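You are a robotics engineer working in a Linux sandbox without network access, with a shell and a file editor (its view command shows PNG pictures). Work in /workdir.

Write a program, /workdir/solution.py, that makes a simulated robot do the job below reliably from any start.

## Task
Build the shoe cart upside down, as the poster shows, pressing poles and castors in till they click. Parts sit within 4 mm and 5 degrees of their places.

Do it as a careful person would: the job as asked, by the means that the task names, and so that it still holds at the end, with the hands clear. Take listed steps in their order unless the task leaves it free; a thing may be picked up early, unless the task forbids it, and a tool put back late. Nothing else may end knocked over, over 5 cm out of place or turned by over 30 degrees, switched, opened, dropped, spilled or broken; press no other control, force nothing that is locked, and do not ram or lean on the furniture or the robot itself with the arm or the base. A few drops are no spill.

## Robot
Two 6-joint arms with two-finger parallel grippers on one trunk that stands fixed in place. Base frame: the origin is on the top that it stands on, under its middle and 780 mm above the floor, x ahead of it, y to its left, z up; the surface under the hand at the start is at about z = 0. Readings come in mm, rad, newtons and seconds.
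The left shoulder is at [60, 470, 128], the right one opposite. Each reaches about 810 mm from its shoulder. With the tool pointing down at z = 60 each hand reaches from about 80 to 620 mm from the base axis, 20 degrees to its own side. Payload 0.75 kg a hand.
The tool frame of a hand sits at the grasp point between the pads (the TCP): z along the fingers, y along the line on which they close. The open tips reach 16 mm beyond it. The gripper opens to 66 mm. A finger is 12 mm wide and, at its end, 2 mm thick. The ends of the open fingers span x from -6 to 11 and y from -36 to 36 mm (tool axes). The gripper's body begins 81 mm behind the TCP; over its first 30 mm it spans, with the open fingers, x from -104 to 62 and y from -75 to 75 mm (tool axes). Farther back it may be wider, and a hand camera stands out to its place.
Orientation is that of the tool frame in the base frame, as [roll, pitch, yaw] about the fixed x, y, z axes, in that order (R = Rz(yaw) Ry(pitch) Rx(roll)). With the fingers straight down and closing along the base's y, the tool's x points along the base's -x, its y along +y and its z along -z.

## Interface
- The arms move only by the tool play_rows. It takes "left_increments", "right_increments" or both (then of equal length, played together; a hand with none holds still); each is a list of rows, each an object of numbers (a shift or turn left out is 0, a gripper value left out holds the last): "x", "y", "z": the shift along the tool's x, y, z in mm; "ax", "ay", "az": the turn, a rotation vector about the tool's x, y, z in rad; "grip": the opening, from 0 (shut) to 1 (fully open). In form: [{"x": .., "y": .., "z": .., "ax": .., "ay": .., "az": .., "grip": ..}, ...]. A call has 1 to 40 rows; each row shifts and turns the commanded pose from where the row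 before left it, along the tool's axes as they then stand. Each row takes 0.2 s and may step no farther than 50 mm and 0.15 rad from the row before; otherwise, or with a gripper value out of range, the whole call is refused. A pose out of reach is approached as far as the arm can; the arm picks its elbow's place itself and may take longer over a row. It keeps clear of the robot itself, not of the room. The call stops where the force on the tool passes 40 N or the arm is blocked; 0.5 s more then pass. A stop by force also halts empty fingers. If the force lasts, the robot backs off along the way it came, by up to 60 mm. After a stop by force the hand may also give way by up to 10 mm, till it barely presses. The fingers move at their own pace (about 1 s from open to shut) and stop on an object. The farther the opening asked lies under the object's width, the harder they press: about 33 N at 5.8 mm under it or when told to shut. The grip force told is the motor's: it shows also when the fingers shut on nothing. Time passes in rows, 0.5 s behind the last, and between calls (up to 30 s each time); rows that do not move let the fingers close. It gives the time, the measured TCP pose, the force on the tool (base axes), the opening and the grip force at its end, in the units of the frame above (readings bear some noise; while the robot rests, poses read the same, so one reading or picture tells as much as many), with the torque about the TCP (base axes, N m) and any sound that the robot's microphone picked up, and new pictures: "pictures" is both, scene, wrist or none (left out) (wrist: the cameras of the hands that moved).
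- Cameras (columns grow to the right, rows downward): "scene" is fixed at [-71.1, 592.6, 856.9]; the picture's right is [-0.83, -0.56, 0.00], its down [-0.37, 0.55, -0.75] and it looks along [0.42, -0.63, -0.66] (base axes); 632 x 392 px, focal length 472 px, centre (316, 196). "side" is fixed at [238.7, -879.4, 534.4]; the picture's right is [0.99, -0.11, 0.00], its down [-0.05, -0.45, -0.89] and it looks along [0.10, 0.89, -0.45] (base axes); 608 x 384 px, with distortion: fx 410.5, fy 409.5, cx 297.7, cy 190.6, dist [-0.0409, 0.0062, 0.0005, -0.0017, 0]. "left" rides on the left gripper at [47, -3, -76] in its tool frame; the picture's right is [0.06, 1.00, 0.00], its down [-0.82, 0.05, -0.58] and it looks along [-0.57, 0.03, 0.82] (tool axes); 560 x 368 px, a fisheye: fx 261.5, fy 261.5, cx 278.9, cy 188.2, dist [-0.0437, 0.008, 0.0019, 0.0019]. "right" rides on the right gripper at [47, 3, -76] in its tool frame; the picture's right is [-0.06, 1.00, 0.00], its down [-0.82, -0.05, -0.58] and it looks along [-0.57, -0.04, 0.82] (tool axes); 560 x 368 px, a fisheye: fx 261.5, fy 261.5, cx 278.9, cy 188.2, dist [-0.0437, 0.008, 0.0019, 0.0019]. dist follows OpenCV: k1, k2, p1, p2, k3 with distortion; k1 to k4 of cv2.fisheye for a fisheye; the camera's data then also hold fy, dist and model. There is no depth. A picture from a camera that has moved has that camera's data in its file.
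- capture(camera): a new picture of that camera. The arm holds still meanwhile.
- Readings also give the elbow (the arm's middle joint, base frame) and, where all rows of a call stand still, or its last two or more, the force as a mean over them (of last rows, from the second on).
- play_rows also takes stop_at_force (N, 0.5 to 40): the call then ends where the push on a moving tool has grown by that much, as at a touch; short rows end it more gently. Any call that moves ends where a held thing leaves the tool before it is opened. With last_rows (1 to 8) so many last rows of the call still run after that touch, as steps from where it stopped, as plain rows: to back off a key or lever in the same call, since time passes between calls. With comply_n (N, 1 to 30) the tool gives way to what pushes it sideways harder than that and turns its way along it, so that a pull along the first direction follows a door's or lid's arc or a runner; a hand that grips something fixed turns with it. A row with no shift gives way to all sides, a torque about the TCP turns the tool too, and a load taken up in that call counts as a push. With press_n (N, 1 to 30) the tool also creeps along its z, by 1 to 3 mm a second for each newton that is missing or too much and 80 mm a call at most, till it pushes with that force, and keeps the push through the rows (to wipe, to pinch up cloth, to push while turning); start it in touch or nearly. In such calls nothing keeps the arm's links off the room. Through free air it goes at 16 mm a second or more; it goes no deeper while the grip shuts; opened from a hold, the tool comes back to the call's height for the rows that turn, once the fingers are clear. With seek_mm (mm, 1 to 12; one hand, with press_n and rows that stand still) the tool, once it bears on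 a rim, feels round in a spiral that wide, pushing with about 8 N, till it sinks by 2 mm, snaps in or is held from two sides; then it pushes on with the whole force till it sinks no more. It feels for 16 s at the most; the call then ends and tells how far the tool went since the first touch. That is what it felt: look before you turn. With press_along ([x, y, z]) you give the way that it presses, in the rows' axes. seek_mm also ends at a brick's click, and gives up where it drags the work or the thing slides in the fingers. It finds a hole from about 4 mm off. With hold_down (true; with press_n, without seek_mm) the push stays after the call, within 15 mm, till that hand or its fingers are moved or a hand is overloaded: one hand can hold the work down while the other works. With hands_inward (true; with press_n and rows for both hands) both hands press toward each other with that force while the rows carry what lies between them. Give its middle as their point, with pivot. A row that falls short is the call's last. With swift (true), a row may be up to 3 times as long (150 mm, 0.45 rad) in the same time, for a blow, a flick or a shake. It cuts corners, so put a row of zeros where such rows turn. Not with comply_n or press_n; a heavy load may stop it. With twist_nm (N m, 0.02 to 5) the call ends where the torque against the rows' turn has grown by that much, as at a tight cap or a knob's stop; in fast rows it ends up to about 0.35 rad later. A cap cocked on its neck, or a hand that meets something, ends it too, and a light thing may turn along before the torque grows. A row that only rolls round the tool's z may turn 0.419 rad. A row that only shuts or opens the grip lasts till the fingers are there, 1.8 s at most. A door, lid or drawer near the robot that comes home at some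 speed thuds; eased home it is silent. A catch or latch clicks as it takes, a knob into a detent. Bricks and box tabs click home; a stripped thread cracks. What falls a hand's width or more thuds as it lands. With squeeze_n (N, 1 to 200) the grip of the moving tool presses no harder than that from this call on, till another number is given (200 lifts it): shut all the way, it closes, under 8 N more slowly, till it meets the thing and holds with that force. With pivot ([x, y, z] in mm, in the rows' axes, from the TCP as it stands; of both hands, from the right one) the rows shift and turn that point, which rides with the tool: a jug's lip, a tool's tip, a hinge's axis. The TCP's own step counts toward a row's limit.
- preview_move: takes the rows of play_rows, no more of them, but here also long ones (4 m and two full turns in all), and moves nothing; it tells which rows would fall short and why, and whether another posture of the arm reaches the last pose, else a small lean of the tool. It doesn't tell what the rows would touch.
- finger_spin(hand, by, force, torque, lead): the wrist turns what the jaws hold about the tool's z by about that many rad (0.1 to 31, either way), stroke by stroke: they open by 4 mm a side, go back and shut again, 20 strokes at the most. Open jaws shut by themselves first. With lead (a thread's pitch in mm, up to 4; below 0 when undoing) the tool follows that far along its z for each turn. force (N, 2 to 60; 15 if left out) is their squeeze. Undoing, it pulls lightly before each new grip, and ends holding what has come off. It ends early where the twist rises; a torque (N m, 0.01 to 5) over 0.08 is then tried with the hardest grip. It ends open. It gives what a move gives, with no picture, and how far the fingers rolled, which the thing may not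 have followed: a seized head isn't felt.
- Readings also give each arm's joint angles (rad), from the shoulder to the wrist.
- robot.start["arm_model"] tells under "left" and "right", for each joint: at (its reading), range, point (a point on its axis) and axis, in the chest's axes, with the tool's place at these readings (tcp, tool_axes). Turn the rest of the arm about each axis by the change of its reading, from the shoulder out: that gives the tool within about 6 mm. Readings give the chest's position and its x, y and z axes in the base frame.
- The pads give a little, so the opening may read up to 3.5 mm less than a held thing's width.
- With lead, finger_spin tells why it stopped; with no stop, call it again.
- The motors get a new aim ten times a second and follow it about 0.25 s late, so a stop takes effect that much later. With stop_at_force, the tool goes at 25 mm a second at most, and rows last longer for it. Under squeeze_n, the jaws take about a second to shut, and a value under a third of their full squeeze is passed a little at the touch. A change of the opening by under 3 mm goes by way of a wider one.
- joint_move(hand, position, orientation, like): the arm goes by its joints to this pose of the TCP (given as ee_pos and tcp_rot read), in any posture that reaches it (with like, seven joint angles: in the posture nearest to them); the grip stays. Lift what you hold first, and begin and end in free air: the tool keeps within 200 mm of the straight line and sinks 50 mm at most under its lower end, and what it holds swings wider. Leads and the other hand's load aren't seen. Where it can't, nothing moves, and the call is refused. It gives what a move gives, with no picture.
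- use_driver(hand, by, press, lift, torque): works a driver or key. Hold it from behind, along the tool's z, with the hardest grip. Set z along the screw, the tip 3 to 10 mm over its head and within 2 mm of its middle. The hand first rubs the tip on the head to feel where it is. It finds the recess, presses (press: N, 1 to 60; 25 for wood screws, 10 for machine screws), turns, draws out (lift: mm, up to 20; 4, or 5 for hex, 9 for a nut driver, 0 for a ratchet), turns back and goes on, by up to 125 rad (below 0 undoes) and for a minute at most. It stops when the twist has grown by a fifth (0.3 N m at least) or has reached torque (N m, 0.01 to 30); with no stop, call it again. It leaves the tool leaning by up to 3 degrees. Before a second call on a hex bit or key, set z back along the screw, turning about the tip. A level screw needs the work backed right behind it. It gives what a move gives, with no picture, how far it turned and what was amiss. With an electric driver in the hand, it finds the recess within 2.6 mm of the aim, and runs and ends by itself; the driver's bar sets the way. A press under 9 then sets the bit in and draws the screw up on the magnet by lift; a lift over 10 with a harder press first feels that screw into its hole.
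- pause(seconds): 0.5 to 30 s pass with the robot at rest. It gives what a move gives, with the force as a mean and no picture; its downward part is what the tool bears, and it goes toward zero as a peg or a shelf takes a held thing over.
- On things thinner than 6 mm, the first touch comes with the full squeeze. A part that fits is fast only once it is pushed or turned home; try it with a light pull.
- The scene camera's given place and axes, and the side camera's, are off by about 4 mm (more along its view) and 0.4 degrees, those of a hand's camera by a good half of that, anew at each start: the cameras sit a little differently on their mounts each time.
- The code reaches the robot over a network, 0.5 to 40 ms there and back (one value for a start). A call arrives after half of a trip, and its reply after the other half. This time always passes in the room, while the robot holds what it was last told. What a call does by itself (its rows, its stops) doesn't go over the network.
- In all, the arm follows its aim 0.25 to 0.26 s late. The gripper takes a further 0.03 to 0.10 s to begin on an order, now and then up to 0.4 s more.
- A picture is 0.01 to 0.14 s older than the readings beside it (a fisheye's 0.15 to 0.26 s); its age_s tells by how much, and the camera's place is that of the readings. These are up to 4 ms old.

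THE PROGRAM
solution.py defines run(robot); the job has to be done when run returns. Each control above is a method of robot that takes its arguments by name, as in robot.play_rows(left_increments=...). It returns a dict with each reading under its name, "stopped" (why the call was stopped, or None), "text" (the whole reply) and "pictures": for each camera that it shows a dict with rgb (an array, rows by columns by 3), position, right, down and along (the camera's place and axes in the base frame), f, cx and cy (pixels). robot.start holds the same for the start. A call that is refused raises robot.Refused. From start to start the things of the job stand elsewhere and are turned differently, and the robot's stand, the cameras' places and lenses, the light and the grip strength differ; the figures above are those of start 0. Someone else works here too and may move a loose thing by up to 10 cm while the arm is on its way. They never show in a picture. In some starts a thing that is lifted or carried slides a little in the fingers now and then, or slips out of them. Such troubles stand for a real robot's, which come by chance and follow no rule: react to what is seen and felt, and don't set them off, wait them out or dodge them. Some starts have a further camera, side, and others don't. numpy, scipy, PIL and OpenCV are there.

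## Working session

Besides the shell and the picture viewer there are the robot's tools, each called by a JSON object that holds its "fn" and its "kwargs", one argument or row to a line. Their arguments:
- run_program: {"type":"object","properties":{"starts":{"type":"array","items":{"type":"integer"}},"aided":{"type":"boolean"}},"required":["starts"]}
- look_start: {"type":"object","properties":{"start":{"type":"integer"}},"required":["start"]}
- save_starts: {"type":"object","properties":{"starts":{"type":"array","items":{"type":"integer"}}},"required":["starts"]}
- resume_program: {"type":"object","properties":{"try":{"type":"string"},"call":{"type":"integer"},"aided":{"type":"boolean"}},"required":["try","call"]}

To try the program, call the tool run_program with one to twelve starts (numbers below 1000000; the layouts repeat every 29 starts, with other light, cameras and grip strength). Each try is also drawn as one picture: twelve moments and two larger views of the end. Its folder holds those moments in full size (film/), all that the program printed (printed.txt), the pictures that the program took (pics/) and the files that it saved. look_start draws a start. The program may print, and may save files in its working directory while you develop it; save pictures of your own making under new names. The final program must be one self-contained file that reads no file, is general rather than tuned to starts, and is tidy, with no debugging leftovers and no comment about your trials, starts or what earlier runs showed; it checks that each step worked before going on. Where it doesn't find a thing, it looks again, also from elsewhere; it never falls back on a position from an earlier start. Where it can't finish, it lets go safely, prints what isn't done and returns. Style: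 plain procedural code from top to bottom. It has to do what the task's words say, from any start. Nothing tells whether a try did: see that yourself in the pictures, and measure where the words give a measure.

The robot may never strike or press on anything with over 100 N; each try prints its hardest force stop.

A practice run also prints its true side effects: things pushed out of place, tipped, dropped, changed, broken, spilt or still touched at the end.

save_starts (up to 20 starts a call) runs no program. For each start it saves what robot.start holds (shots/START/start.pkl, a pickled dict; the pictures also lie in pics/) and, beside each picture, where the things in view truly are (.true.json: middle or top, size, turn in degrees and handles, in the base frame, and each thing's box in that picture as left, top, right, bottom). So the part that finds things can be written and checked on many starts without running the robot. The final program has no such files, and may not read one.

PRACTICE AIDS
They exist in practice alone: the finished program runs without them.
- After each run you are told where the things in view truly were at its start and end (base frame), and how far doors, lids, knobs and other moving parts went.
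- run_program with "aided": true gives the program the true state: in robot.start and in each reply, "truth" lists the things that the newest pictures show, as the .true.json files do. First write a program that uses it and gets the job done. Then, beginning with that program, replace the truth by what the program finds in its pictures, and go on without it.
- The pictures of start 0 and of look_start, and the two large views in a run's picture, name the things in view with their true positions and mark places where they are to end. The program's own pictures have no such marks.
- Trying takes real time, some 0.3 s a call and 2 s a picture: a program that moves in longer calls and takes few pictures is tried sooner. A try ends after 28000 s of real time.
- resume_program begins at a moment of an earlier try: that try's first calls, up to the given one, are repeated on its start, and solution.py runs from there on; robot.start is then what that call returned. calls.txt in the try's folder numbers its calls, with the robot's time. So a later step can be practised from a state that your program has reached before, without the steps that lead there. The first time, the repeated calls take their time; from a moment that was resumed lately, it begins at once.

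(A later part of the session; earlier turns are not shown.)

{"fn": "run_program", "kwargs": {
  "starts": [58,59,61,64,65,68,72,73,81,98,77],
  "aided": false
}}

```text
start 58: the program ran to its end; ended at 1259 s after 718 calls; force stops 0; side effects: none; picture: runs/038_start58/film.png
truly, at the start (base frame, mm): white cart shelf middle [385.0, 5.0, 17.0], turned 0.0 degrees; blue cart shelf middle [385.0, 270.0, 17.0], turned 0.0 degrees; castor sleeve middle [315.0, -223.0, 25.0], turned 162.0 degrees; castor sleeve middle [177.0, -271.0, 11.0], turned 90.0 degrees; castor sleeve middle [597.0, -322.0, 11.0], turned 113.0 degrees; castor sleeve middle [576.0, -292.0, 11.0], turned 171.0 degrees; cart pole middle [385.0, -273.0, 28.0], turned -90.0 degrees; castor middle [269.0, -173.0, 35.0], turned -90.0 degrees; cart pole middle [385.0, -313.0, 28.0], turned -90.0 degrees; castor middle [189.0, -200.0, 21.0], turned 178.0 degrees; cart pole middle [385.0, -353.0, 28.0], turned -90.0 degrees; castor middle [591.0, -206.0, 8.0], turned 172.0 degrees; cart pole middle [385.0, -393.0, 28.0], turned -90.0 degrees; castor middle [442.0, -174.0, 33.0], turned 19.0 degrees; sponge middle [290.0, 500.0, 16.0]; lid of the brown polish middle [280.0, -480.0, 16.0], turned -80.0 degrees
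truly, at the end (base frame, mm): white cart shelf middle [375.0, 19.0, 17.0], turned 0.0 degrees; blue cart shelf middle [375.0, 19.0, 285.0], turned -180.0 degrees; castor sleeve middle [210.0, -83.0, 319.0], turned 76.0 degrees; castor sleeve middle [209.0, 119.0, 319.0], turned 29.0 degrees; castor sleeve middle [541.0, 120.0, 319.0], turned 148.0 degrees; castor sleeve middle [542.0, -83.0, 319.0], turned 77.0 degrees; cart pole middle [542.0, -82.0, 162.0], turned -85.0 degrees; castor middle [550.0, -74.0, 343.0], turned -43.0 degrees; cart pole middle [209.0, -84.0, 162.0], turned -95.0 degrees; castor middle [545.0, 110.0, 343.0], turned -164.0 degrees; cart pole middle [209.0, 119.0, 162.0], turned 17.0 degrees; castor middle [219.0, -78.0, 343.0], turned -58.0 degrees; cart pole middle [542.0, 121.0, 162.0], turned -15.0 degrees; castor middle [203.0, 129.0, 343.0], turned 32.0 degrees; lid of the brown polish middle [280.0, -480.0, 16.0], turned -80.0 degrees; sponge middle [290.0, 500.0, 16.0]
truly, parts that move: first cart wheel pair turns from 0 (shut) to 360 (open) degrees: -0 at the start, -1.3 to 0.4 on the way, 0.4 at the end; fourth cart wheel pair turns from 0 (shut) to 360 (open) degrees: -1.2 at the start, -1.2 to 5.1 on the way, 4.8 at the end; third cart wheel pair turns from 0 (shut) to 360 (open) degrees: 44 at the start, 43.9 to 44.2 on the way, 44.2 at the end; second cart wheel pair turns from 0 (shut) to 360 (open) degrees: 0.8 at the start, 0.7 to 3.2 on the way, 2.6 at the end; spray bottle trigger turns from 0 (shut) to 20 (open) degrees: -0 at the start, -0 to -0 on the way, -0 at the end
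trying again: the castor slipped out of the right hand
the cart is built

start 59: the program ran to its end; ended at 1242 s after 728 calls; force stops 0; side effects: none; picture: runs/038_start59/film.png
truly, at the start (base frame, mm): white cart shelf middle [385.0, 5.0, 17.0], turned 0.0 degrees; blue cart shelf middle [385.0, 270.0, 17.0], turned 0.0 degrees; castor sleeve middle [212.0, -184.0, 25.0], turned -11.0 degrees; castor sleeve middle [197.0, -290.0, 17.0], turned 43.0 degrees; castor sleeve middle [437.0, -147.0, 25.0], turned -90.0 degrees; castor sleeve middle [361.0, -143.0, 25.0], turned 178.0 degrees; cart pole middle [385.0, -273.0, 28.0], turned -90.0 degrees; castor middle [269.0, -173.0, 35.0], turned -90.0 degrees; cart pole middle [385.0, -313.0, 28.0], turned -90.0 degrees; castor middle [463.0, -232.0, 26.0], turned 45.0 degrees; cart pole middle [385.0, -353.0, 28.0], turned -90.0 degrees; castor middle [626.0, -169.0, 31.0], turned -69.0 degrees; cart pole middle [385.0, -393.0, 28.0], turned -90.0 degrees; castor middle [524.0, -173.0, 35.0], turned -90.0 degrees; lid of the brown polish middle [280.0, -480.0, 16.0], turned -80.0 degrees; sponge middle [290.0, 500.0, 16.0]
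truly, at the end (base frame, mm): white cart shelf middle [397.0, 10.0, 17.0], turned -1.0 degrees; blue cart shelf middle [397.0, 10.0, 285.0], turned 179.0 degrees; castor sleeve middle [229.0, -88.0, 318.0], turned -13.0 degrees; castor sleeve middle [233.0, 115.0, 319.0], turned -50.0 degrees; castor sleeve middle [566.0, 108.0, 319.0], turned 47.0 degrees; castor sleeve middle [561.0, -94.0, 319.0], turned 116.0 degrees; cart pole middle [233.0, 115.0, 162.0], turned 13.0 degrees; castor middle [567.0, -85.0, 343.0], turned -27.0 degrees; cart pole middle [562.0, -94.0, 162.0], turned -91.0 degrees; castor middle [571.0, 99.0, 343.0], turned -150.0 degrees; cart pole middle [566.0, 109.0, 162.0], turned -63.0 degrees; castor middle [227.0, 125.0, 343.0], turned 31.0 degrees; cart pole middle [229.0, -88.0, 162.0], turned -91.0 degrees; castor middle [239.0, -83.0, 343.0], turned -63.0 degrees; lid of the brown polish middle [280.0, -480.0, 16.0], turned -80.0 degrees; sponge middle [290.0, 500.0, 16.0]
truly, parts that move: spray bottle trigger turns from 0 (shut) to 20 (open) degrees: -0 at the start, -0 to -0 on the way, -0 at the end; first cart wheel pair turns from 0 (shut) to 360 (open) degrees: 0 at the start, 0 to 3.4 on the way, 2.5 at the end; fourth cart wheel pair turns from 0 (shut) to 360 (open) degrees: 0 at the start, -0.5 to 0 on the way, -0.1 at the end; second cart wheel pair turns from 0 (shut) to 360 (open) degrees: -3.5 at the start, -5.2 to -1.3 on the way, -5.2 at the end; third cart wheel pair turns from 0 (shut) to 360 (open) degrees: -18.5 at the start, -18.5 to -17.5 on the way, -17.5 at the end
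the cart is built

start 61: the program ran to its end; ended at 1419 s after 832 calls; force stops 0; side effects: none; picture: runs/038_start61/film.png
truly, at the start (base frame, mm): white cart shelf middle [385.0, 5.0, 17.0], turned 0.0 degrees; blue cart shelf middle [385.0, 270.0, 17.0], turned 0.0 degrees; castor sleeve middle [176.0, -322.0, 11.0], turned -87.0 degrees; castor sleeve middle [598.0, -99.0, 17.0], turned -9.0 degrees; castor sleeve middle [598.0, -230.0, 17.0], turned -1.0 degrees; castor sleeve middle [600.0, -51.0, 17.0], turned -133.0 degrees; cart pole middle [385.0, -273.0, 28.0], turned -90.0 degrees; castor middle [275.0, -159.0, 28.0], turned 180.0 degrees; cart pole middle [385.0, -313.0, 28.0], turned -90.0 degrees; castor middle [281.0, -218.0, 16.0], turned 86.0 degrees; cart pole middle [385.0, -353.0, 28.0], turned -90.0 degrees; castor middle [186.0, -132.0, 18.0], turned 118.0 degrees; cart pole middle [385.0, -393.0, 28.0], turned -90.0 degrees; castor middle [445.0, -221.0, 26.0], turned 49.0 degrees; sponge middle [290.0, 500.0, 16.0]; spray bottle trigger middle [616.0, 462.0, 225.0], turned to -0.0 degrees (shut 0.0, open 20.0)
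truly, at the end (base frame, mm): white cart shelf middle [382.0, 2.0, 17.0], turned 0.0 degrees; blue cart shelf middle [382.0, 2.0, 285.0], turned 180.0 degrees; castor sleeve middle [548.0, -101.0, 319.0], turned 148.0 degrees; castor sleeve middle [549.0, 102.0, 319.0], turned -22.0 degrees; castor sleeve middle [215.0, -98.0, 319.0], turned 27.0 degrees; castor sleeve middle [216.0, 105.0, 319.0], turned 111.0 degrees; cart pole middle [215.0, -98.0, 162.0], turned -91.0 degrees; castor middle [211.0, -109.0, 343.0], turned 163.0 degrees; cart pole middle [216.0, 105.0, 162.0], turned 11.0 degrees; castor middle [553.0, -91.0, 343.0], turned -32.0 degrees; cart pole middle [548.0, -101.0, 162.0], turned -91.0 degrees; castor middle [555.0, 93.0, 343.0], turned -149.0 degrees; cart pole middle [549.0, 102.0, 162.0], turned -63.0 degrees; castor middle [213.0, 94.0, 343.0], turned 162.0 degrees; sponge middle [290.0, 500.0, 16.0]; lid of the brown polish middle [280.0, -480.0, 16.0], turned -80.0 degrees
truly, parts that move: spray bottle trigger turns from 0 (shut) to 20 (open) degrees: -0 at the start, -0 to -0 on the way, -0 at the end; first cart wheel pair turns from 0 (shut) to 360 (open) degrees: 0 at the start, -0.2 to 0.3 on the way, -0.2 at the end; third cart wheel pair turns from 0 (shut) to 360 (open) degrees: -7 at the start, -7.7 to -7 on the way, -7.7 at the end; fourth cart wheel pair turns from 0 (shut) to 360 (open) degrees: 3.7 at the start, 2 to 3.7 on the way, 2.1 at the end; second cart wheel pair turns from 0 (shut) to 360 (open) degrees: -1.6 at the start, -8.8 to 25.4 on the way, -4.8 at the end; middle drawer of the bench slides from 0 (shut) to 360 (open) mm: 0 at the start, 0 to 0 on the way, 0 at the end; right drawer of the bench slides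 from 0 (shut) to 360 (open) mm: 0 at the start, 0 to 0 on the way, 0 at the end
trying again: the left hand did not get hold of the castor
the cart is built

start 64: the program ran to its end; ended at 1345 s after 761 calls; force stops 0; side effects: none; picture: runs/038_start64/film.png
truly, at the start (base frame, mm): white cart shelf middle [385.0, 5.0, 17.0], turned 0.0 degrees; blue cart shelf middle [385.0, 270.0, 17.0], turned 0.0 degrees; castor sleeve middle [504.0, -212.0, 25.0], turned 80.0 degrees; castor sleeve middle [434.0, -223.0, 25.0], turned 89.0 degrees; castor sleeve middle [181.0, -150.0, 11.0], turned 92.0 degrees; castor sleeve middle [620.0, -152.0, 17.0], turned -41.0 degrees; cart pole middle [385.0, -273.0, 28.0], turned -90.0 degrees; castor middle [269.0, -173.0, 35.0], turned -90.0 degrees; cart pole middle [385.0, -313.0, 28.0], turned -90.0 degrees; castor middle [354.0, -173.0, 35.0], turned -90.0 degrees; cart pole middle [385.0, -353.0, 28.0], turned -90.0 degrees; castor middle [439.0, -173.0, 35.0], turned -90.0 degrees; cart pole middle [385.0, -393.0, 28.0], turned -90.0 degrees; castor middle [673.0, -128.0, 11.0], turned -74.0 degrees; first cart wheel pair middle [271.0, -173.0, 59.0], turned to -0.0 degrees (shut 0.0, open 360.0); second cart wheel pair middle [356.0, -173.0, 59.0], turned to -0.0 degrees (shut 0.0, open 360.0)
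truly, at the end (base frame, mm): white cart shelf middle [333.0, 10.0, 17.0], turned -7.0 degrees; blue cart shelf middle [333.0, 10.0, 285.0], turned 173.0 degrees; castor sleeve middle [487.0, -110.0, 319.0], turned 26.0 degrees; castor sleeve middle [180.0, 130.0, 319.0], turned 52.0 degrees; castor sleeve middle [510.0, 92.0, 319.0], turned -92.0 degrees; castor sleeve middle [157.0, -72.0, 319.0], turned -41.0 degrees; cart pole middle [156.0, -72.0, 162.0], turned -67.0 degrees; castor middle [181.0, 141.0, 343.0], turned -7.0 degrees; cart pole middle [180.0, 130.0, 162.0], turned 17.0 degrees; castor middle [512.0, 81.0, 343.0], turned -174.0 degrees; cart pole middle [487.0, -110.0, 162.0], turned -104.0 degrees; castor middle [167.0, -67.0, 343.0], turned -67.0 degrees; cart pole middle [510.0, 92.0, 162.0], turned -49.0 degrees; castor middle [493.0, -100.0, 343.0], turned -33.0 degrees; lid of the brown polish middle [280.0, -480.0, 16.0], turned -80.0 degrees; sponge middle [290.0, 500.0, 16.0]
truly, parts that move: first cart wheel pair turns from 0 (shut) to 360 (open) degrees: -0 at the start, -1 to 0.5 on the way, 0.2 at the end; second cart wheel pair turns from 0 (shut) to 360 (open) degrees: -0 at the start, -0.3 to 18.2 on the way, 16.8 at the end; third cart wheel pair turns from 0 (shut) to 360 (open) degrees: -0 at the start, -2.6 to -0 on the way, -1.9 at the end; fourth cart wheel pair turns from 0 (shut) to 360 (open) degrees: -11.7 at the start, -11.7 to -8 on the way, -8 at the end; spray bottle trigger turns from 0 (shut) to 20 (open) degrees: -0 at the start, -0 to -0 on the way, -0 at the end; middle drawer of the bench slides from 0 (shut) to 360 (open) mm: 0 at the start, 0 to 0 on the way, 0 at the end
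trying again: out of the right arm's reach
trying again: the pole or its seat is not seen
trying again: the left arm stopped: stopped in row 10 (left hand): the held thing left the tool; the commanded pose is now the measured one
the blue shelf slipped out of the left hand
trying again: the left arm stopped: stopped in row 24 (left hand): the held thing left the tool; the commanded pose is now the measured one
the castor slipped out of the left hand
trying again: out of the left arm's reach
the cart is built

start 65: the program ran to its end; ended at 687 s after 379 calls; force stops 5, the hardest at 62 N; side effects: none; picture: runs/038_start65/film.png
truly, at the start (base frame, mm): white cart shelf middle [384.0, 15.0, 17.0], turned -3.0 degrees; blue cart shelf middle [385.0, 270.0, 17.0], turned 0.0 degrees; castor sleeve middle [238.0, -222.0, 25.0], turned -158.0 degrees; castor sleeve middle [380.0, -218.0, 25.0], turned 109.0 degrees; castor sleeve middle [328.0, -222.0, 25.0], turned 122.0 degrees; castor sleeve middle [601.0, -169.0, 11.0], turned 76.0 degrees; cart pole middle [383.0, -265.0, 28.0], turned -92.0 degrees; castor middle [276.0, -116.0, 22.0], turned 88.0 degrees; cart pole middle [382.0, -305.0, 28.0], turned -92.0 degrees; castor middle [194.0, -184.0, 23.0], turned -2.0 degrees; cart pole middle [381.0, -345.0, 28.0], turned -92.0 degrees; castor middle [490.0, -221.0, 16.0], turned -2.0 degrees; cart pole middle [379.0, -385.0, 28.0], turned -92.0 degrees; castor middle [628.0, -269.0, 8.0], turned 178.0 degrees; spray bottle trigger middle [616.0, 462.0, 225.0], turned to -0.0 degrees (shut 0.0, open 20.0); sponge middle [290.0, 500.0, 16.0]
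truly, at the end (base frame, mm): white cart shelf middle [385.0, 73.0, 17.0], turned 57.0 degrees; blue cart shelf middle [201.0, 154.0, 34.0], turned 0.0 degrees; castor sleeve middle [238.0, -224.0, 25.0], turned -159.0 degrees; castor sleeve middle [380.0, -220.0, 25.0], turned 109.0 degrees; castor sleeve middle [310.0, -201.0, 25.0], turned 122.0 degrees; castor sleeve middle [601.0, -169.0, 11.0], turned 76.0 degrees; cart pole middle [209.0, -10.0, 162.0], turned 71.0 degrees; castor middle [453.0, -124.0, 22.0], turned 88.0 degrees; cart pole middle [392.0, 268.0, 162.0], turned 58.0 degrees; castor middle [193.0, -185.0, 22.0], turned -9.0 degrees; cart pole middle [562.0, 156.0, 162.0], turned -34.0 degrees; castor middle [489.0, -226.0, 16.0], turned -6.0 degrees; cart pole middle [378.0, -122.0, 162.0], turned -17.0 degrees; castor middle [628.0, -269.0, 8.0], turned 178.0 degrees; lid of the brown polish middle [280.0, -480.0, 16.0], turned -80.0 degrees; sponge middle [290.0, 500.0, 16.0]
truly, parts that move: spray bottle trigger turns from 0 (shut) to 20 (open) degrees: -0 at the start, -0 to -0 on the way, -0 at the end; second cart wheel pair turns from 0 (shut) to 360 (open) degrees: 3.6 at the start, 3.6 to 3.9 on the way, 3.9 at the end; first cart wheel pair turns from 0 (shut) to 360 (open) degrees: 12.4 at the start, -293.3 to 12.4 on the way, -293.2 at the end; third cart wheel pair turns from 0 (shut) to 360 (open) degrees: -8.2 at the start, -8.2 to -8.2 on the way, -8.2 at the end; fourth cart wheel pair turns from 0 (shut) to 360 (open) degrees: 11 at the start, 11 to 11 on the way, 11 at the end; middle drawer of the bench slides from 0 (shut) to 360 (open) mm: 0 at the start, 0 to 0 on the way, 0 at the end
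trying again: the left arm stopped: stopped in row 14 (left hand): the held thing left the tool; the commanded pose is now the measured one
the blue shelf slipped out of the left hand
trying again: the left arm stopped: stopped in row 13 (left hand): the held thing left the tool; the commanded pose is now the measured one
the blue shelf slipped out of the left hand
trying again: the blue shelf is not where it was
trying again: the blue shelf is not where it was
trying again: the left arm stopped: stopped in row 15 (left hand): the force on the tool passed its limit at 62 N (the readings are from after the stop); the commanded pose is now the measured one
trying again: the left arm stopped: stopped in row 5 (left hand): the force on the tool passed its limit at 47 N (the readings are from after the stop); the commanded pose is now the measured one
trying again: the left arm stopped: stopped in row 6 (left hand): the force on the tool passed its limit at 53 N (the readings are from after the stop); the commanded pose is now the measured one
trying again: the left arm stopped: stopped in row 3 (left hand): the force on the tool passed its limit at 55 N (the readings are from after the stop); the commanded pose is now the measured one
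trying again: the left arm stopped: stopped in row 2 (left hand): the force on the tool passed its limit at 56 N (the readings are from after the stop); the commanded pose is now the measured one
giving up: build_on did not work in 9 attempts
not fitted yet: blue shelf, sleeve, castor

start 68: the program ran to its end; ended at 1802 s after 1047 calls; force stops 0; side effects: none; picture: runs/038_start68/film.png
truly, at the start (base frame, mm): white cart shelf middle [335.0, 5.0, 17.0], turned 0.0 degrees; blue cart shelf middle [335.0, 270.0, 17.0], turned 0.0 degrees; castor sleeve middle [251.0, -226.0, 25.0], turned -14.0 degrees; castor sleeve middle [131.0, -179.0, 11.0], turned 89.0 degrees; castor sleeve middle [148.0, -265.0, 17.0], turned -9.0 degrees; castor sleeve middle [538.0, -233.0, 17.0], turned 177.0 degrees; cart pole middle [335.0, -273.0, 28.0], turned -90.0 degrees; castor middle [403.0, -234.0, 16.0], turned 91.0 degrees; cart pole middle [335.0, -313.0, 28.0], turned -90.0 degrees; castor middle [304.0, -173.0, 35.0], turned -90.0 degrees; cart pole middle [335.0, -353.0, 28.0], turned -90.0 degrees; castor middle [389.0, -173.0, 35.0], turned -90.0 degrees; cart pole middle [335.0, -393.0, 28.0], turned -90.0 degrees; castor middle [456.0, -154.0, 28.0], turned 121.0 degrees; spray bottle trigger middle [566.0, 462.0, 225.0], turned to -0.0 degrees (shut 0.0, open 20.0); sponge middle [240.0, 500.0, 16.0]
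truly, at the end (base frame, mm): white cart shelf middle [327.0, -13.0, 17.0], turned -6.0 degrees; blue cart shelf middle [327.0, -13.0, 285.0], turned 174.0 degrees; castor sleeve middle [482.0, -131.0, 319.0], turned -107.0 degrees; castor sleeve middle [173.0, 106.0, 319.0], turned -18.0 degrees; castor sleeve middle [504.0, 70.0, 319.0], turned 37.0 degrees; castor sleeve middle [151.0, -96.0, 319.0], turned -150.0 degrees; cart pole middle [504.0, 70.0, 162.0], turned -69.0 degrees; castor middle [179.0, 115.0, 343.0], turned -38.0 degrees; cart pole middle [482.0, -132.0, 162.0], turned -92.0 degrees; castor middle [502.0, 59.0, 343.0], turned 174.0 degrees; cart pole middle [151.0, -96.0, 162.0], turned -98.0 degrees; castor middle [486.0, -122.0, 343.0], turned -23.0 degrees; cart pole middle [172.0, 106.0, 162.0], turned 38.0 degrees; castor middle [144.0, -105.0, 343.0], turned 145.0 degrees; lid of the brown polish middle [230.0, -480.0, 16.0], turned -80.0 degrees; sponge middle [240.0, 500.0, 16.0]
truly, parts that move: spray bottle trigger turns from 0 (shut) to 20 (open) degrees: -0 at the start, -0 to -0 on the way, -0 at the end; second cart wheel pair turns from 0 (shut) to 360 (open) degrees: -0 at the start, -0 to 1.2 on the way, 0.3 at the end; third cart wheel pair turns from 0 (shut) to 360 (open) degrees: -0 at the start, -3.1 to 0.4 on the way, -2.8 at the end; fourth cart wheel pair turns from 0 (shut) to 360 (open) degrees: 0.5 at the start, 0.5 to 4.2 on the way, 2.7 at the end; first cart wheel pair turns from 0 (shut) to 360 (open) degrees: -1.6 at the start, -1.6 to -0.7 on the way, -1.2 at the end; middle drawer of the bench slides from 0 (shut) to 360 (open) mm: 0 at the start, 0 to 0 on the way, 0 at the end; right drawer of the bench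 slides from 0 (shut) to 360 (open) mm: 0 at the start, 0 to 0 on the way, 0 at the end
trying again: the sleeve or its seat is not seen
trying again: the castor or its seat is not seen
the cart is built

start 72: the program ran to its end; ended at 1341 s after 772 calls; force stops 0; side effects: none; picture: runs/038_start72/film.png
truly, at the start (base frame, mm): white cart shelf middle [385.0, 5.0, 17.0], turned 0.0 degrees; blue cart shelf middle [385.0, 270.0, 17.0], turned 0.0 degrees; castor sleeve middle [295.0, -221.0, 25.0], turned 52.0 degrees; castor sleeve middle [342.0, -226.0, 25.0], turned -90.0 degrees; castor sleeve middle [599.0, -90.0, 17.0], turned -167.0 degrees; castor sleeve middle [597.0, -185.0, 17.0], turned -141.0 degrees; cart pole middle [385.0, -273.0, 28.0], turned -90.0 degrees; castor middle [269.0, -173.0, 35.0], turned -90.0 degrees; cart pole middle [385.0, -313.0, 28.0], turned -90.0 degrees; castor middle [396.0, -197.0, 25.0], turned 164.0 degrees; cart pole middle [385.0, -353.0, 28.0], turned -90.0 degrees; castor middle [570.0, -253.0, 10.0], turned -5.0 degrees; cart pole middle [385.0, -393.0, 28.0], turned -90.0 degrees; castor middle [511.0, -214.0, 16.0], turned -83.0 degrees; first cart wheel pair middle [271.0, -173.0, 59.0], turned to -0.0 degrees (shut 0.0, open 360.0); sponge middle [290.0, 500.0, 16.0]
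truly, at the end (base frame, mm): white cart shelf middle [383.0, -1.0, 17.0], turned -1.0 degrees; blue cart shelf middle [383.0, -1.0, 285.0], turned 179.0 degrees; castor sleeve middle [548.0, -104.0, 319.0], turned -25.0 degrees; castor sleeve middle [550.0, 99.0, 319.0], turned -13.0 degrees; castor sleeve middle [215.0, -102.0, 319.0], turned 118.0 degrees; castor sleeve middle [217.0, 102.0, 319.0], turned 38.0 degrees; cart pole middle [217.0, 102.0, 162.0], turned 14.0 degrees; castor middle [553.0, 88.0, 343.0], turned -165.0 degrees; cart pole middle [215.0, -101.0, 162.0], turned -87.0 degrees; castor middle [226.0, -99.0, 343.0], turned -77.0 degrees; cart pole middle [550.0, 99.0, 162.0], turned -61.0 degrees; castor middle [225.0, 109.0, 343.0], turned -47.0 degrees; cart pole middle [548.0, -104.0, 162.0], turned -88.0 degrees; castor middle [554.0, -95.0, 343.0], turned -31.0 degrees; lid of the brown polish middle [280.0, -480.0, 16.0], turned -80.0 degrees; sponge middle [290.0, 500.0, 16.0]
truly, parts that move: first cart wheel pair turns from 0 (shut) to 360 (open) degrees: -0 at the start, -0 to 0.9 on the way, 0.9 at the end; second cart wheel pair turns from 0 (shut) to 360 (open) degrees: -0.2 at the start, -0.2 to 1.6 on the way, 1.5 at the end; fourth cart wheel pair turns from 0 (shut) to 360 (open) degrees: -4.4 at the start, -5 to -3.8 on the way, -5 at the end; third cart wheel pair turns from 0 (shut) to 360 (open) degrees: 11.3 at the start, 11.2 to 12.2 on the way, 12.1 at the end; middle drawer of the bench slides from 0 (shut) to 360 (open) mm: 0 at the start, 0 to 0 on the way, 0 at the end; spray bottle trigger turns from 0 (shut) to 20 (open) degrees: -0 at the start, -0 to -0 on the way, -0 at the end
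the cart is built

start 73: the program ran to its end; ended at 1369 s after 777 calls; force stops 0; side effects: none; picture: runs/038_start73/film.png
truly, at the start (base frame, mm): white cart shelf middle [385.0, 10.0, 17.0], turned 0.0 degrees; blue cart shelf middle [385.0, 270.0, 17.0], turned 0.0 degrees; castor sleeve middle [173.0, -170.0, 11.0], turned 89.0 degrees; castor sleeve middle [302.0, -226.0, 25.0], turned 79.0 degrees; castor sleeve middle [321.0, -135.0, 25.0], turned 54.0 degrees; castor sleeve middle [440.0, -227.0, 25.0], turned -14.0 degrees; cart pole middle [381.0, -267.0, 28.0], turned -91.0 degrees; castor middle [267.0, -166.0, 35.0], turned -91.0 degrees; cart pole middle [381.0, -307.0, 28.0], turned -91.0 degrees; castor middle [589.0, -200.0, 8.0], turned -43.0 degrees; cart pole middle [381.0, -347.0, 28.0], turned -91.0 degrees; castor middle [377.0, -139.0, 26.0], turned 91.0 degrees; cart pole middle [380.0, -387.0, 28.0], turned -91.0 degrees; castor middle [522.0, -168.0, 35.0], turned -91.0 degrees; first cart wheel pair middle [268.0, -166.0, 59.0], turned to -0.0 degrees (shut 0.0, open 360.0); sponge middle [290.0, 500.0, 16.0]
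truly, at the end (base frame, mm): white cart shelf middle [382.0, 7.0, 17.0], turned -1.0 degrees; blue cart shelf middle [382.0, 7.0, 285.0], turned 179.0 degrees; castor sleeve middle [547.0, -96.0, 318.0], turned -139.0 degrees; castor sleeve middle [217.0, 110.0, 319.0], turned -11.0 degrees; castor sleeve middle [550.0, 106.0, 319.0], turned -27.0 degrees; castor sleeve middle [215.0, -93.0, 319.0], turned 11.0 degrees; cart pole middle [547.0, -96.0, 162.0], turned -101.0 degrees; castor middle [552.0, 96.0, 343.0], turned -165.0 degrees; cart pole middle [217.0, 111.0, 162.0], turned 14.0 degrees; castor middle [222.0, 120.0, 343.0], turned -30.0 degrees; cart pole middle [550.0, 107.0, 162.0], turned -61.0 degrees; castor middle [553.0, -87.0, 343.0], turned -32.0 degrees; cart pole middle [214.0, -92.0, 162.0], turned -89.0 degrees; castor middle [225.0, -89.0, 343.0], turned -73.0 degrees; lid of the brown polish middle [280.0, -480.0, 16.0], turned -80.0 degrees; sponge middle [290.0, 500.0, 16.0]
truly, parts that move: first cart wheel pair turns from 0 (shut) to 360 (open) degrees: -0 at the start, -97.9 to -0 on the way, -97.1 at the end; third cart wheel pair turns from 0 (shut) to 360 (open) degrees: -0.3 at the start, -7.4 to -0.3 on the way, -5.7 at the end; fourth cart wheel pair turns from 0 (shut) to 360 (open) degrees: -0 at the start, -0 to 1.8 on the way, 1.5 at the end; second cart wheel pair turns from 0 (shut) to 360 (open) degrees: 27.7 at the start, 27.1 to 28.9 on the way, 28.9 at the end; middle drawer of the bench slides from 0 (shut) to 360 (open) mm: 0 at the start, 0 to 0 on the way, 0 at the end; spray bottle trigger turns from 0 (shut) to 20 (open) degrees: -0 at the start, -0 to -0 on the way, -0 at the end
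trying again: the left arm stopped: stopped in row 13 (left hand): the held thing left the tool; the commanded pose is now the measured one
the blue shelf slipped out of the left hand
trying again: the left arm stopped: stopped in row 9 (left hand): the held thing left the tool; the commanded pose is now the measured one
the blue shelf slipped out of the left hand
trying again: the right hand did not get hold of the sleeve
trying again: out of the right arm's reach
the cart is built

start 81: the program ran to its end; ended at 1203 s after 711 calls; force stops 0; side effects: none; picture: runs/038_start81/film.png
truly, at the start (base frame, mm): white cart shelf middle [385.0, 5.0, 17.0], turned 0.0 degrees; blue cart shelf middle [385.0, 270.0, 17.0], turned 0.0 degrees; castor sleeve middle [248.0, -226.0, 25.0], turned -154.0 degrees; castor sleeve middle [319.0, -211.0, 25.0], turned -101.0 degrees; castor sleeve middle [179.0, -316.0, 11.0], turned 86.0 degrees; castor sleeve middle [596.0, -176.0, 17.0], turned -157.0 degrees; cart pole middle [382.0, -256.0, 28.0], turned -87.0 degrees; castor middle [165.0, -145.0, 18.0], turned -70.0 degrees; cart pole middle [384.0, -296.0, 28.0], turned -87.0 degrees; castor middle [346.0, -157.0, 35.0], turned -87.0 degrees; cart pole middle [385.0, -336.0, 28.0], turned -87.0 degrees; castor middle [378.0, -212.0, 16.0], turned 90.0 degrees; cart pole middle [387.0, -376.0, 28.0], turned -87.0 degrees; castor middle [540.0, -198.0, 16.0], turned -125.0 degrees; second cart wheel pair middle [348.0, -157.0, 59.0], turned to -0.0 degrees (shut 0.0, open 360.0); sponge middle [290.0, 500.0, 16.0]
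truly, at the end (base frame, mm): white cart shelf middle [382.0, -1.0, 17.0], turned 0.0 degrees; blue cart shelf middle [382.0, -1.0, 285.0], turned 180.0 degrees; castor sleeve middle [216.0, 102.0, 319.0], turned 146.0 degrees; castor sleeve middle [215.0, -102.0, 318.0], turned -88.0 degrees; castor sleeve middle [547.0, -104.0, 318.0], turned -51.0 degrees; castor sleeve middle [549.0, 98.0, 319.0], turned 63.0 degrees; cart pole middle [549.0, 99.0, 162.0], turned -59.0 degrees; castor middle [210.0, 92.0, 343.0], turned 148.0 degrees; cart pole middle [216.0, 102.0, 162.0], turned 16.0 degrees; castor middle [552.0, 88.0, 343.0], turned -165.0 degrees; cart pole middle [547.0, -104.0, 162.0], turned -95.0 degrees; castor middle [225.0, -99.0, 343.0], turned -75.0 degrees; cart pole middle [214.0, -101.0, 162.0], turned -74.0 degrees; castor middle [550.0, -94.0, 343.0], turned -15.0 degrees; lid of the brown polish middle [280.0, -480.0, 16.0], turned -80.0 degrees; sponge middle [290.0, 500.0, 16.0]
truly, parts that move: second cart wheel pair turns from 0 (shut) to 360 (open) degrees: -0 at the start, -0.3 to 0.5 on the way, 0.5 at the end; third cart wheel pair turns from 0 (shut) to 360 (open) degrees: 47.3 at the start, 47.3 to 48.2 on the way, 48.2 at the end; first cart wheel pair turns from 0 (shut) to 360 (open) degrees: -3.3 at the start, -5.4 to -3.3 on the way, -4.2 at the end; fourth cart wheel pair turns from 0 (shut) to 360 (open) degrees: -4.2 at the start, -4.8 to -4.2 on the way, -4.8 at the end; spray bottle trigger turns from 0 (shut) to 20 (open) degrees: -0 at the start, -0 to -0 on the way, -0 at the end
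the cart is built

start 98: the program ran to its end; ended at 876 s after 522 calls; force stops 0; side effects: none; picture: runs/038_start98/film.png
truly, at the start (base frame, mm): white cart shelf middle [385.0, 10.0, 17.0], turned 0.0 degrees; blue cart shelf middle [385.0, 270.0, 17.0], turned 0.0 degrees; castor sleeve middle [181.0, -222.0, 11.0], turned -94.0 degrees; castor sleeve middle [186.0, -157.0, 11.0], turned -90.0 degrees; castor sleeve middle [183.0, -246.0, 11.0], turned 83.0 degrees; castor sleeve middle [577.0, -218.0, 17.0], turned 129.0 degrees; cart pole middle [385.0, -273.0, 28.0], turned -90.0 degrees; castor middle [269.0, -173.0, 35.0], turned -90.0 degrees; cart pole middle [385.0, -313.0, 28.0], turned -90.0 degrees; castor middle [354.0, -173.0, 35.0], turned -90.0 degrees; cart pole middle [385.0, -353.0, 28.0], turned -90.0 degrees; castor middle [425.0, -137.0, 25.0], turned -90.0 degrees; cart pole middle [385.0, -393.0, 28.0], turned -90.0 degrees; castor middle [524.0, -173.0, 35.0], turned -90.0 degrees; sponge middle [290.0, 500.0, 16.0]; second cart wheel pair middle [356.0, -173.0, 59.0], turned to -0.0 degrees (shut 0.0, open 360.0)
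truly, at the end (base frame, mm): white cart shelf middle [381.0, 10.0, 17.0], turned 0.0 degrees; blue cart shelf middle [408.0, 373.0, 17.0], turned 0.0 degrees; castor sleeve middle [181.0, -222.0, 11.0], turned -94.0 degrees; castor sleeve middle [186.0, -157.0, 11.0], turned -90.0 degrees; castor sleeve middle [183.0, -246.0, 11.0], turned 83.0 degrees; castor sleeve middle [577.0, -218.0, 17.0], turned 129.0 degrees; cart pole middle [215.0, -93.0, 162.0], turned -91.0 degrees; castor middle [270.0, -173.0, 35.0], turned -90.0 degrees; cart pole middle [214.0, 110.0, 162.0], turned 19.0 degrees; castor middle [355.0, -173.0, 35.0], turned -90.0 degrees; cart pole middle [547.0, 112.0, 162.0], turned -26.0 degrees; castor middle [247.0, -138.0, 26.0], turned -90.0 degrees; cart pole middle [548.0, -91.0, 162.0], turned -73.0 degrees; castor middle [525.0, -173.0, 35.0], turned -90.0 degrees; lid of the brown polish middle [280.0, -480.0, 16.0], turned -80.0 degrees; sponge middle [287.0, 521.0, 16.0]
truly, parts that move: second cart wheel pair turns from 0 (shut) to 360 (open) degrees: -0 at the start, -0 to -0 on the way, -0 at the end; first cart wheel pair turns from 0 (shut) to 360 (open) degrees: -0 at the start, -0 to -0 on the way, -0 at the end; spray bottle trigger turns from 0 (shut) to 20 (open) degrees: -0 at the start, -0 to -0 on the way, -0 at the end; fourth cart wheel pair turns from 0 (shut) to 360 (open) degrees: -0 at the start, -0 to -0 on the way, -0 at the end; third cart wheel pair turns from 0 (shut) to 360 (open) degrees: 4.6 at the start, -0 to 4.6 on the way, -0 at the end; middle drawer of the bench slides from 0 (shut) to 360 (open) mm: 0 at the start, 0 to 0 on the way, 0 at the end
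trying again: the left hand did not get hold of the blue shelf
trying again: the left hand did not get hold of the blue shelf
trying again: the left hand did not get hold of the blue shelf
trying again: the left hand did not get hold of the blue shelf
trying again: the left hand did not get hold of the blue shelf
trying again: the left hand did not get hold of the blue shelf
trying again: the left hand did not get hold of the blue shelf
trying again: the left hand did not get hold of the blue shelf
trying again: the left hand did not get hold of the blue shelf
giving up: build_on did not work in 9 attempts
not fitted yet: blue shelf, sleeve, castor

start 77: the program ran to its end; ended at 995 s after 544 calls; force stops 0; side effects: none; picture: runs/038_start77/film.png
truly, at the start (base frame, mm): white cart shelf middle [385.0, 5.0, 17.0], turned 0.0 degrees; blue cart shelf middle [385.0, 270.0, 17.0], turned 0.0 degrees; castor sleeve middle [298.0, -219.0, 25.0], turned 30.0 degrees; castor sleeve middle [197.0, -235.0, 17.0], turned 41.0 degrees; castor sleeve middle [572.0, -256.0, 17.0], turned -6.0 degrees; castor sleeve middle [504.0, -237.0, 25.0], turned 110.0 degrees; cart pole middle [385.0, -273.0, 28.0], turned -90.0 degrees; castor middle [246.0, -219.0, 16.0], turned -173.0 degrees; cart pole middle [385.0, -313.0, 28.0], turned -90.0 degrees; castor middle [354.0, -173.0, 35.0], turned -90.0 degrees; cart pole middle [385.0, -353.0, 28.0], turned -90.0 degrees; castor middle [426.0, -224.0, 26.0], turned 50.0 degrees; cart pole middle [385.0, -393.0, 28.0], turned -90.0 degrees; castor middle [666.0, -189.0, 11.0], turned -63.0 degrees; second cart wheel pair middle [356.0, -173.0, 59.0], turned to -0.0 degrees (shut 0.0, open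 360.0); sponge middle [290.0, 500.0, 16.0]
truly, at the end (base frame, mm): white cart shelf middle [405.0, 6.0, 124.0], turned -1.0 degrees; blue cart shelf middle [401.0, -266.0, 155.0], turned 179.0 degrees; castor sleeve middle [298.0, -220.0, 25.0], turned 30.0 degrees; castor sleeve middle [336.0, 245.0, 17.0], turned 11.0 degrees; castor sleeve middle [572.0, -256.0, 17.0], turned -6.0 degrees; castor sleeve middle [504.0, -239.0, 25.0], turned 110.0 degrees; cart pole middle [564.0, -153.0, 31.0], turned -99.0 degrees; castor middle [248.0, -228.0, 24.0], turned -176.0 degrees; cart pole middle [242.0, -123.0, 249.0], turned 0.0 degrees; castor middle [355.0, -172.0, 35.0], turned -82.0 degrees; cart pole middle [231.0, -146.0, 48.0], turned -111.0 degrees; castor middle [428.0, -223.0, 26.0], turned 50.0 degrees; cart pole middle [574.0, -131.0, 232.0], turned -3.0 degrees; castor middle [666.0, -189.0, 11.0], turned -63.0 degrees; lid of the brown polish middle [280.0, -480.0, 16.0], turned -80.0 degrees; sponge middle [290.0, 500.0, 16.0]
truly, parts that move: second cart wheel pair turns from 0 (shut) to 360 (open) degrees: -0 at the start, -0 to 27 on the way, 27 at the end; spray bottle trigger turns from 0 (shut) to 20 (open) degrees: -0 at the start, -0 to -0 on the way, -0 at the end; first cart wheel pair turns from 0 (shut) to 360 (open) degrees: -1.6 at the start, -103.4 to -1.6 on the way, -103.4 at the end; third cart wheel pair turns from 0 (shut) to 360 (open) degrees: -0.5 at the start, -3.3 to -0.5 on the way, -3.3 at the end; fourth cart wheel pair turns from 0 (shut) to 360 (open) degrees: 8.7 at the start, 8.7 to 8.7 on the way, 8.7 at the end; middle drawer of the bench slides from 0 (shut) to 360 (open) mm: 0 at the start, 0 to 0 on the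 way, 0 at the end
trying again: the sleeve or its seat is not seen
trying again: the white shelf is not found
trying again: the sleeve or its seat is not seen
trying again: the white shelf is not found
trying again: the sleeve or its seat is not seen
trying again: the white shelf is not found
trying again: the sleeve or its seat is not seen
trying again: the white shelf is not found
trying again: the sleeve or its seat is not seen
giving up: build_on did not work in 9 attempts
not fitted yet: sleeve, castor
```

```bash
cd /workdir && cmp job.py solution.py && echo same && cat src/86_shelf.py
```

```text
same
# ---------------------------------------------------------------- the blue shelf

# Lying flat, the shelf offers only its low rim, and that grip cannot bear it level. So the left hand
# tips it up by the rim, leans it on the left poles, and then takes it across its thickness.
PINCH = Record(pose=shift(0, -106.5, 16.5) @ rx(12 * DEG) @ ry(np.pi) @ shift(-3.4, 0, -17), width=18, firm=False)
# An edge grip aims at the shelf's middle from a slant, and the hand leans from that aim.
EDGE_GRIPS = [Record(pose=shift(z=12) @ rz(-slant) @ shift(y=-101) @ rx(-90 * DEG) @ ry(lean) @ shift(-3),
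                     lean=lean, width=23, firm=True)
              for slant, lean in np.array([(0, 0), (2.5, 0), (5, 0), (5, 5), (5, 10), (5, 15)]) * DEG]
STEEP, LEANING = 78 * DEG, 75.5 * DEG
LIFT = shift(0, 30, 40)  # takes the leaning shelf off the table and the poles


def tipped(flat, angle):
    """A shelf's pose once it is tipped up about its left lower edge."""
    return flat @ shift(y=115) @ rx(-angle) @ shift(y=-115)


def laid_flat(pose):
    """The level pose from which a shelf is tipped to about that pose."""
    return at((pose @ shift(y=115))[:3, 3] * [1, 1, 0]) @ rz(heading(pose)) @ shift(y=-115)


def tilt_of(pose):
    return np.arccos(min(pose[2, 2], 1))


def find_again(shelf):
    """Look for the blue shelf on the table, or for the cart, from one place after another."""
    top = S.blue if S.blue.on == "cart" else shelf
    for hand, aside in product(OTHER, (0, -80, 80)):
        point = middle_of(top) + [0, aside, 0]
        show = point + grid((-200, 200), (-130, 130), [0])
        view = None if S.held[hand] else look_at(hand, point, 330, (15 if point[2] > 200 else 40, 85), show=show)
        if view and (find_cart if shelf is S.white else find_shelf)(shelf, [held_still(view)]):
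            return
    raise Trouble(f"the {shelf.kind} is not found")


def take_shelf(grip, gap):
    """Take the blue shelf with the left hand."""
    pivot = S.blue.pose @ at(grip.pose[:3, 3])
    shelf = thing([S.blue], pivot, (6, 6, 5, .02, .01, .015) if grip.firm else (5, 6, 3, .012, .008, .015))
    if not grip.firm:
        shelf.bodies = [(GROOVED, shelf.bodies[0][1])]

    def locate():
        view = own_view("left")
        found = search([view], shelf)
        if found.scores[0] < .35:
            lose(S.blue)
            raise Trouble("the blue shelf is not where it was")
        S.blue.pose = found.places[0]
        return S.blue.pose @ shift(z=2 if grip.firm else -2)

    rest("right")
    set_fingers("left", gap)
    travel("left", reach("left", backed(S.blue.pose @ grip.pose, 44 if grip.firm else 60)))
    approach("left", grip, locate)
    grasp("left", S.blue, grip)


def move_by_rim(target, angle):
    """Tip the blue shelf up by its rim to that angle, and take it to the level pose that target() gives."""
    take_shelf(PINCH, 29)
    origin, start, flat = laid_flat(place_of(S.blue)), tilt_of(place_of(S.blue)), target()
    glide("left", tipped(origin, np.linspace(start + 6 * DEG, angle, 12)) @ PINCH.pose, 9)
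    check_hold("left")
    lift = 12 if angle == STEEP else 0
    way = [raised(tipped(T, angle), lift) for T in (origin, shift(y=lift) @ flat)] + [raised(tipped(flat, angle), -3)]
    glide("left", way @ PINCH.pose, 8)
    check_hold("left")


def release_rim(angle):
    """Let the shelf that is held by its rim come to rest at that angle."""
    flat, tilt = laid_flat(place_of(S.blue)), tilt_of(place_of(S.blue))
    if angle == 0:
        glide("left", raised(tipped(flat, np.linspace(tilt, 0, 12)), -2) @ PINCH.pose, 7)
    set_fingers("left", 32)
    set_free(S.blue, tipped(flat, angle))
    withdraw("left", 60)


def uncover_white():
    """Where the blue shelf lies on the white one, lay it beside that."""
    over_white = moved(S.white.pose, block((-178, 178), (-113, 113), (0, 90), 13))
    if S.blue.on == "left":
        release_rim(0)
    if S.last_seen.pop("blue shelf", None) is not None:
        find_again(S.blue)
    if clearance(balls_at(SHAPES["blue shelf"], S.blue.pose), [over_white]) < 0:
        move_by_rim(lambda: laid_flat(S.white.pose) @ shift(-15, 252), 18 * DEG)
        release_rim(0)


def leaning_place():
    """The level pose from which the blue shelf, tipped up, leans on the left poles."""
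    touch = (S.white.pose @ shift(0, SOCKETS[0, 1] + 8, 230 * np.sin(LEANING)))[:3, 3]
    return at(touch * [1, 1, 0]) @ rz(heading(S.white.pose)) @ shift(y=230 * np.cos(LEANING) - 115)


def shelf_seat():
    return S.white.pose @ shift(z=SEAT["blue shelf"])


def turning_way(grip, stops):
    """Tool poses for rows of x, y, z, heading and swing, at none of which the shelf's weight
    turns it between the pads."""
    return at(stops[:, :3]) @ rz(stops[:, 3] * DEG) @ rx((stops[:, 4] + 180) * DEG) @ ry(grip.lean)


def plan_turning():
    """A grip on the leaning shelf's upper edge, and a way to turn it round as it hangs and to
    swing it level over the poles. A first guess is improved by small random changes."""
    blocks = obstacles("left", S.blue)

    def cost(grip, stops):
        start, home = S.blue.pose @ grip.pose, shelf_seat() @ rz(np.pi) @ grip.pose
        way = straight_way(LIFT @ start, [*turning_way(grip, stops), raised(home, ENTRY["blue shelf"] + 44)], 30)
        q = posture("left", np.array([backed(start, 44), start, *way, home, backed(home, 40)]))[0]
        room = min(arm_clearance("left", q, 46, blocks).min() + 20,
                   clearance(balls_at(SHAPES["blue shelf"], way @ inv(grip.pose)), blocks).min())
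        beyond = np.maximum(LOW - q, q - HIGH).clip(0).max(1)
        jerk = np.abs(np.diff(q, axis=0)).max() > 1
        return (2 * strain(q).mean() + 100 * (beyond ** 2).sum() + (max(40 - room, 0) / 15) ** 2
                + HOPELESS * jerk + 3 * grip.lean + (norm(stops - guess) / 250) ** 2)

    stops = guess = np.array([(335, 290, 335, 15, 0), (335, 360, 335, 100, 0), (335, 360, 335, 180, 0),
                              (335, 360, 355, 180, 45), (335, 360, 375, 180, 90)]) + [0, S.white.pose[1, 3], 0, 0, 0]
    grip = min(EDGE_GRIPS, key=lambda grip: cost(grip, stops))
    least = cost(grip, stops)
    for _ in range(400):
        changed = stops + S.random.normal(size=stops.shape) * [12, 12, 8, 6, 0] * (S.random.random((5, 1)) < .4)
        changed[-1, 2] = max(changed[-1, 2], 372)
        least, stops = min((least, stops), (cost(grip, changed), changed), key=lambda pair: pair[0])
    if least > 6:
        raise Trouble("no way to turn the blue shelf")
    return grip, [*turning_way(grip, stops), raised(shelf_seat(), ENTRY["blue shelf"] + 44) @ rz(np.pi) @ grip.pose]


def shelf_in_cart(views):
    """The blue shelf's pose in the cart, as views of both show it."""
    cart = cart_about(shelf_seat(), 8, .02)
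    views = [Record(**{**vars(registered(view, cart)[0]), "spread": view.spread}) for view in views]
    shelf = thing([S.blue], place_of(S.blue) @ at(S.blue.grip.pose[:3, 3]), (6, 6, 6, .04, .015, .03))
    found = search(views, shelf, [cart_about(shelf_seat(), 1e-3, 1e-6)], seeds=5)
    if found.scores.min() < .3:
        raise Trouble("the blue shelf or the poles are not seen")
    return inv(found.places[1]) @ found.places[0]


def highest_corner(pose):
    return apply(pose, np.c_[SOCKETS, np.zeros(4)])[:, 2].max() - SEAT["blue shelf"]


def lower_shelf():
    """Lower the level shelf onto the poles' tips while the right hand watches, and let go."""
    point = (shelf_seat() @ shift(0, -70, 55))[:3, 3]
    show = apply(shelf_seat(), grid((-175, 175), (-105, 105), (20, 80)))
    avoid, eyes = swept(S.blue, home_for(S.blue, shelf_seat())), []

    def measure():
        views = take("right") if eyes else []
        for _ in range(4):
            if len(views) < 2:
                view = look_at("right", point, 240, (-15, 35), [v.pose[:3, 3] for v in views], show, avoid=avoid)
                views += [view] if view else []
        check_hold("left")
        if len(views) < 2:
            raise Trouble("the blue shelf cannot be watched")
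        eyes.append(views[-1].pose)
        seen = S.white.pose @ shelf_in_cart(views)
        error = at((tool("left") - seen @ S.blue.grip.pose)[:3, 3])
        S.blue.pose = inv(tool("left")) @ error @ seen
        return error @ shelf_seat()

    bring_home(S.blue, measure, lambda height: height < 20 and highest_corner(shelf_in_cart(take("right"))) < 25)
    leave(S.blue, shift(z=SEAT["blue shelf"]) @ rz(np.pi))
    if highest_corner(shelf_in_cart(take("right"))) > 4:
        print("the blue shelf is not quite down")


def set_shelf_down():
    """Take the held shelf back the way it has come."""
    if not S.blue.grip.firm:
        return release_rim(0)
    way = np.array(S.blue.way)
    come = norm(untwist(inv(way) @ tool("left")) * [1, 1, 1, 150, 150, 150], axis=1).argmin()
    glide("left", way[come::-1], 10)
    set_fingers("left", 46)
    set_free(S.blue, place_of(S.blue))
    withdraw("left")


def fit_blue_shelf():
    """Get the blue shelf onto the poles, from wherever it is."""
    if S.blue.on == "left":
        S.blue.misses += 1
        if not S.blue.grip.firm or S.blue.misses % 2 == 0:
            set_shelf_down()
    if S.last_seen.pop("blue shelf", None) is not None:
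        find_again(S.blue)
    if S.blue.on == "table":
        if tilt_of(S.blue.pose) < 45 * DEG:
            move_by_rim(leaning_place, STEEP)
            release_rim(LEANING)
        grip, way = plan_turning()
        take_shelf(grip, 46)
        S.blue.way = [tool("left"), LIFT @ tool("left"), *way]
        glide("left", S.blue.way[1:], 12)
        check_hold("left")
    if S.blue.on == "left":
        lower_shelf()
```

View /workdir/runs/038_start77/film.png

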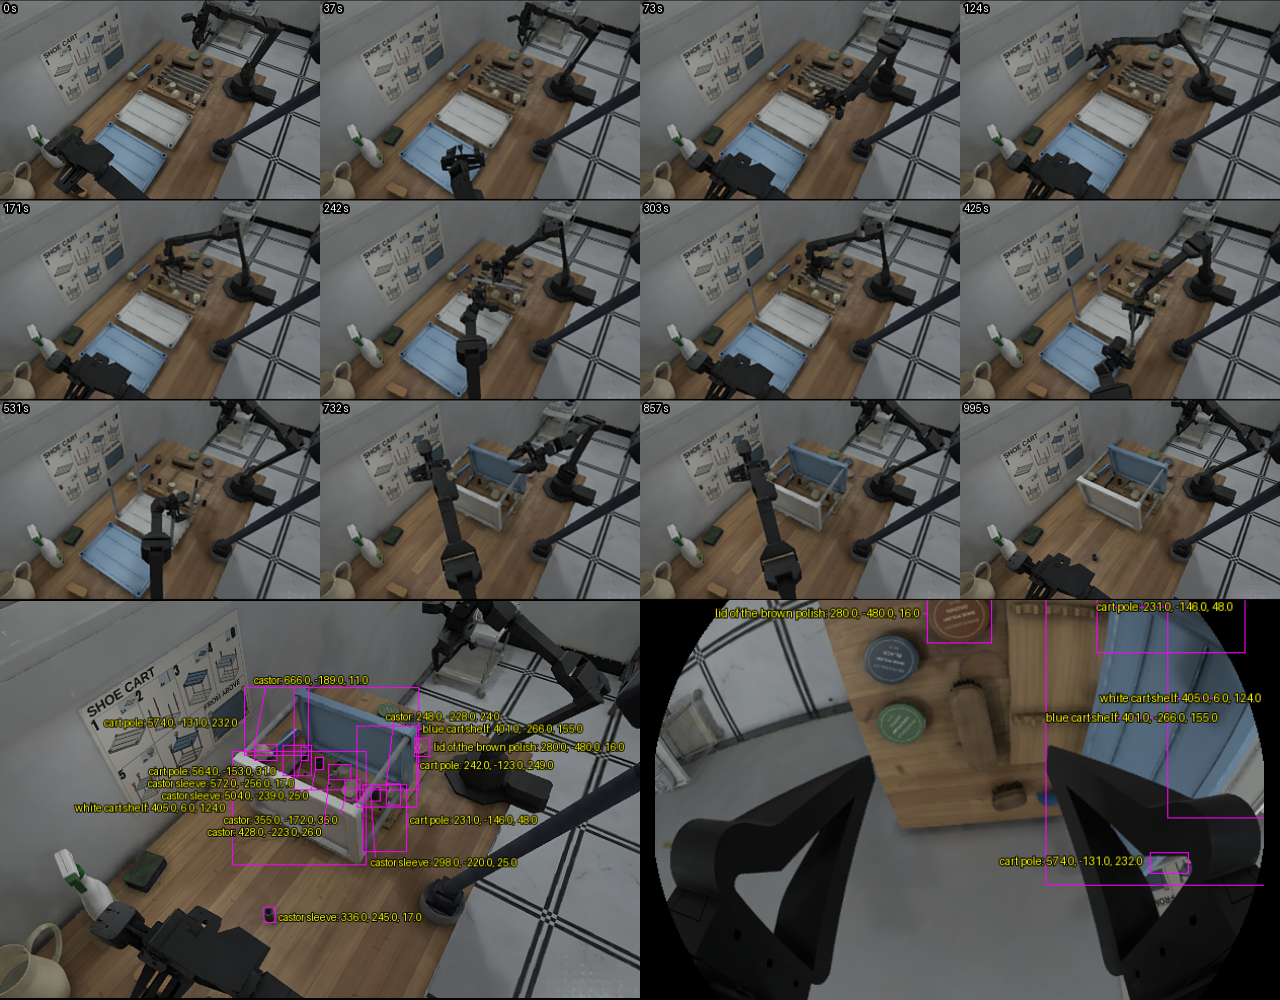

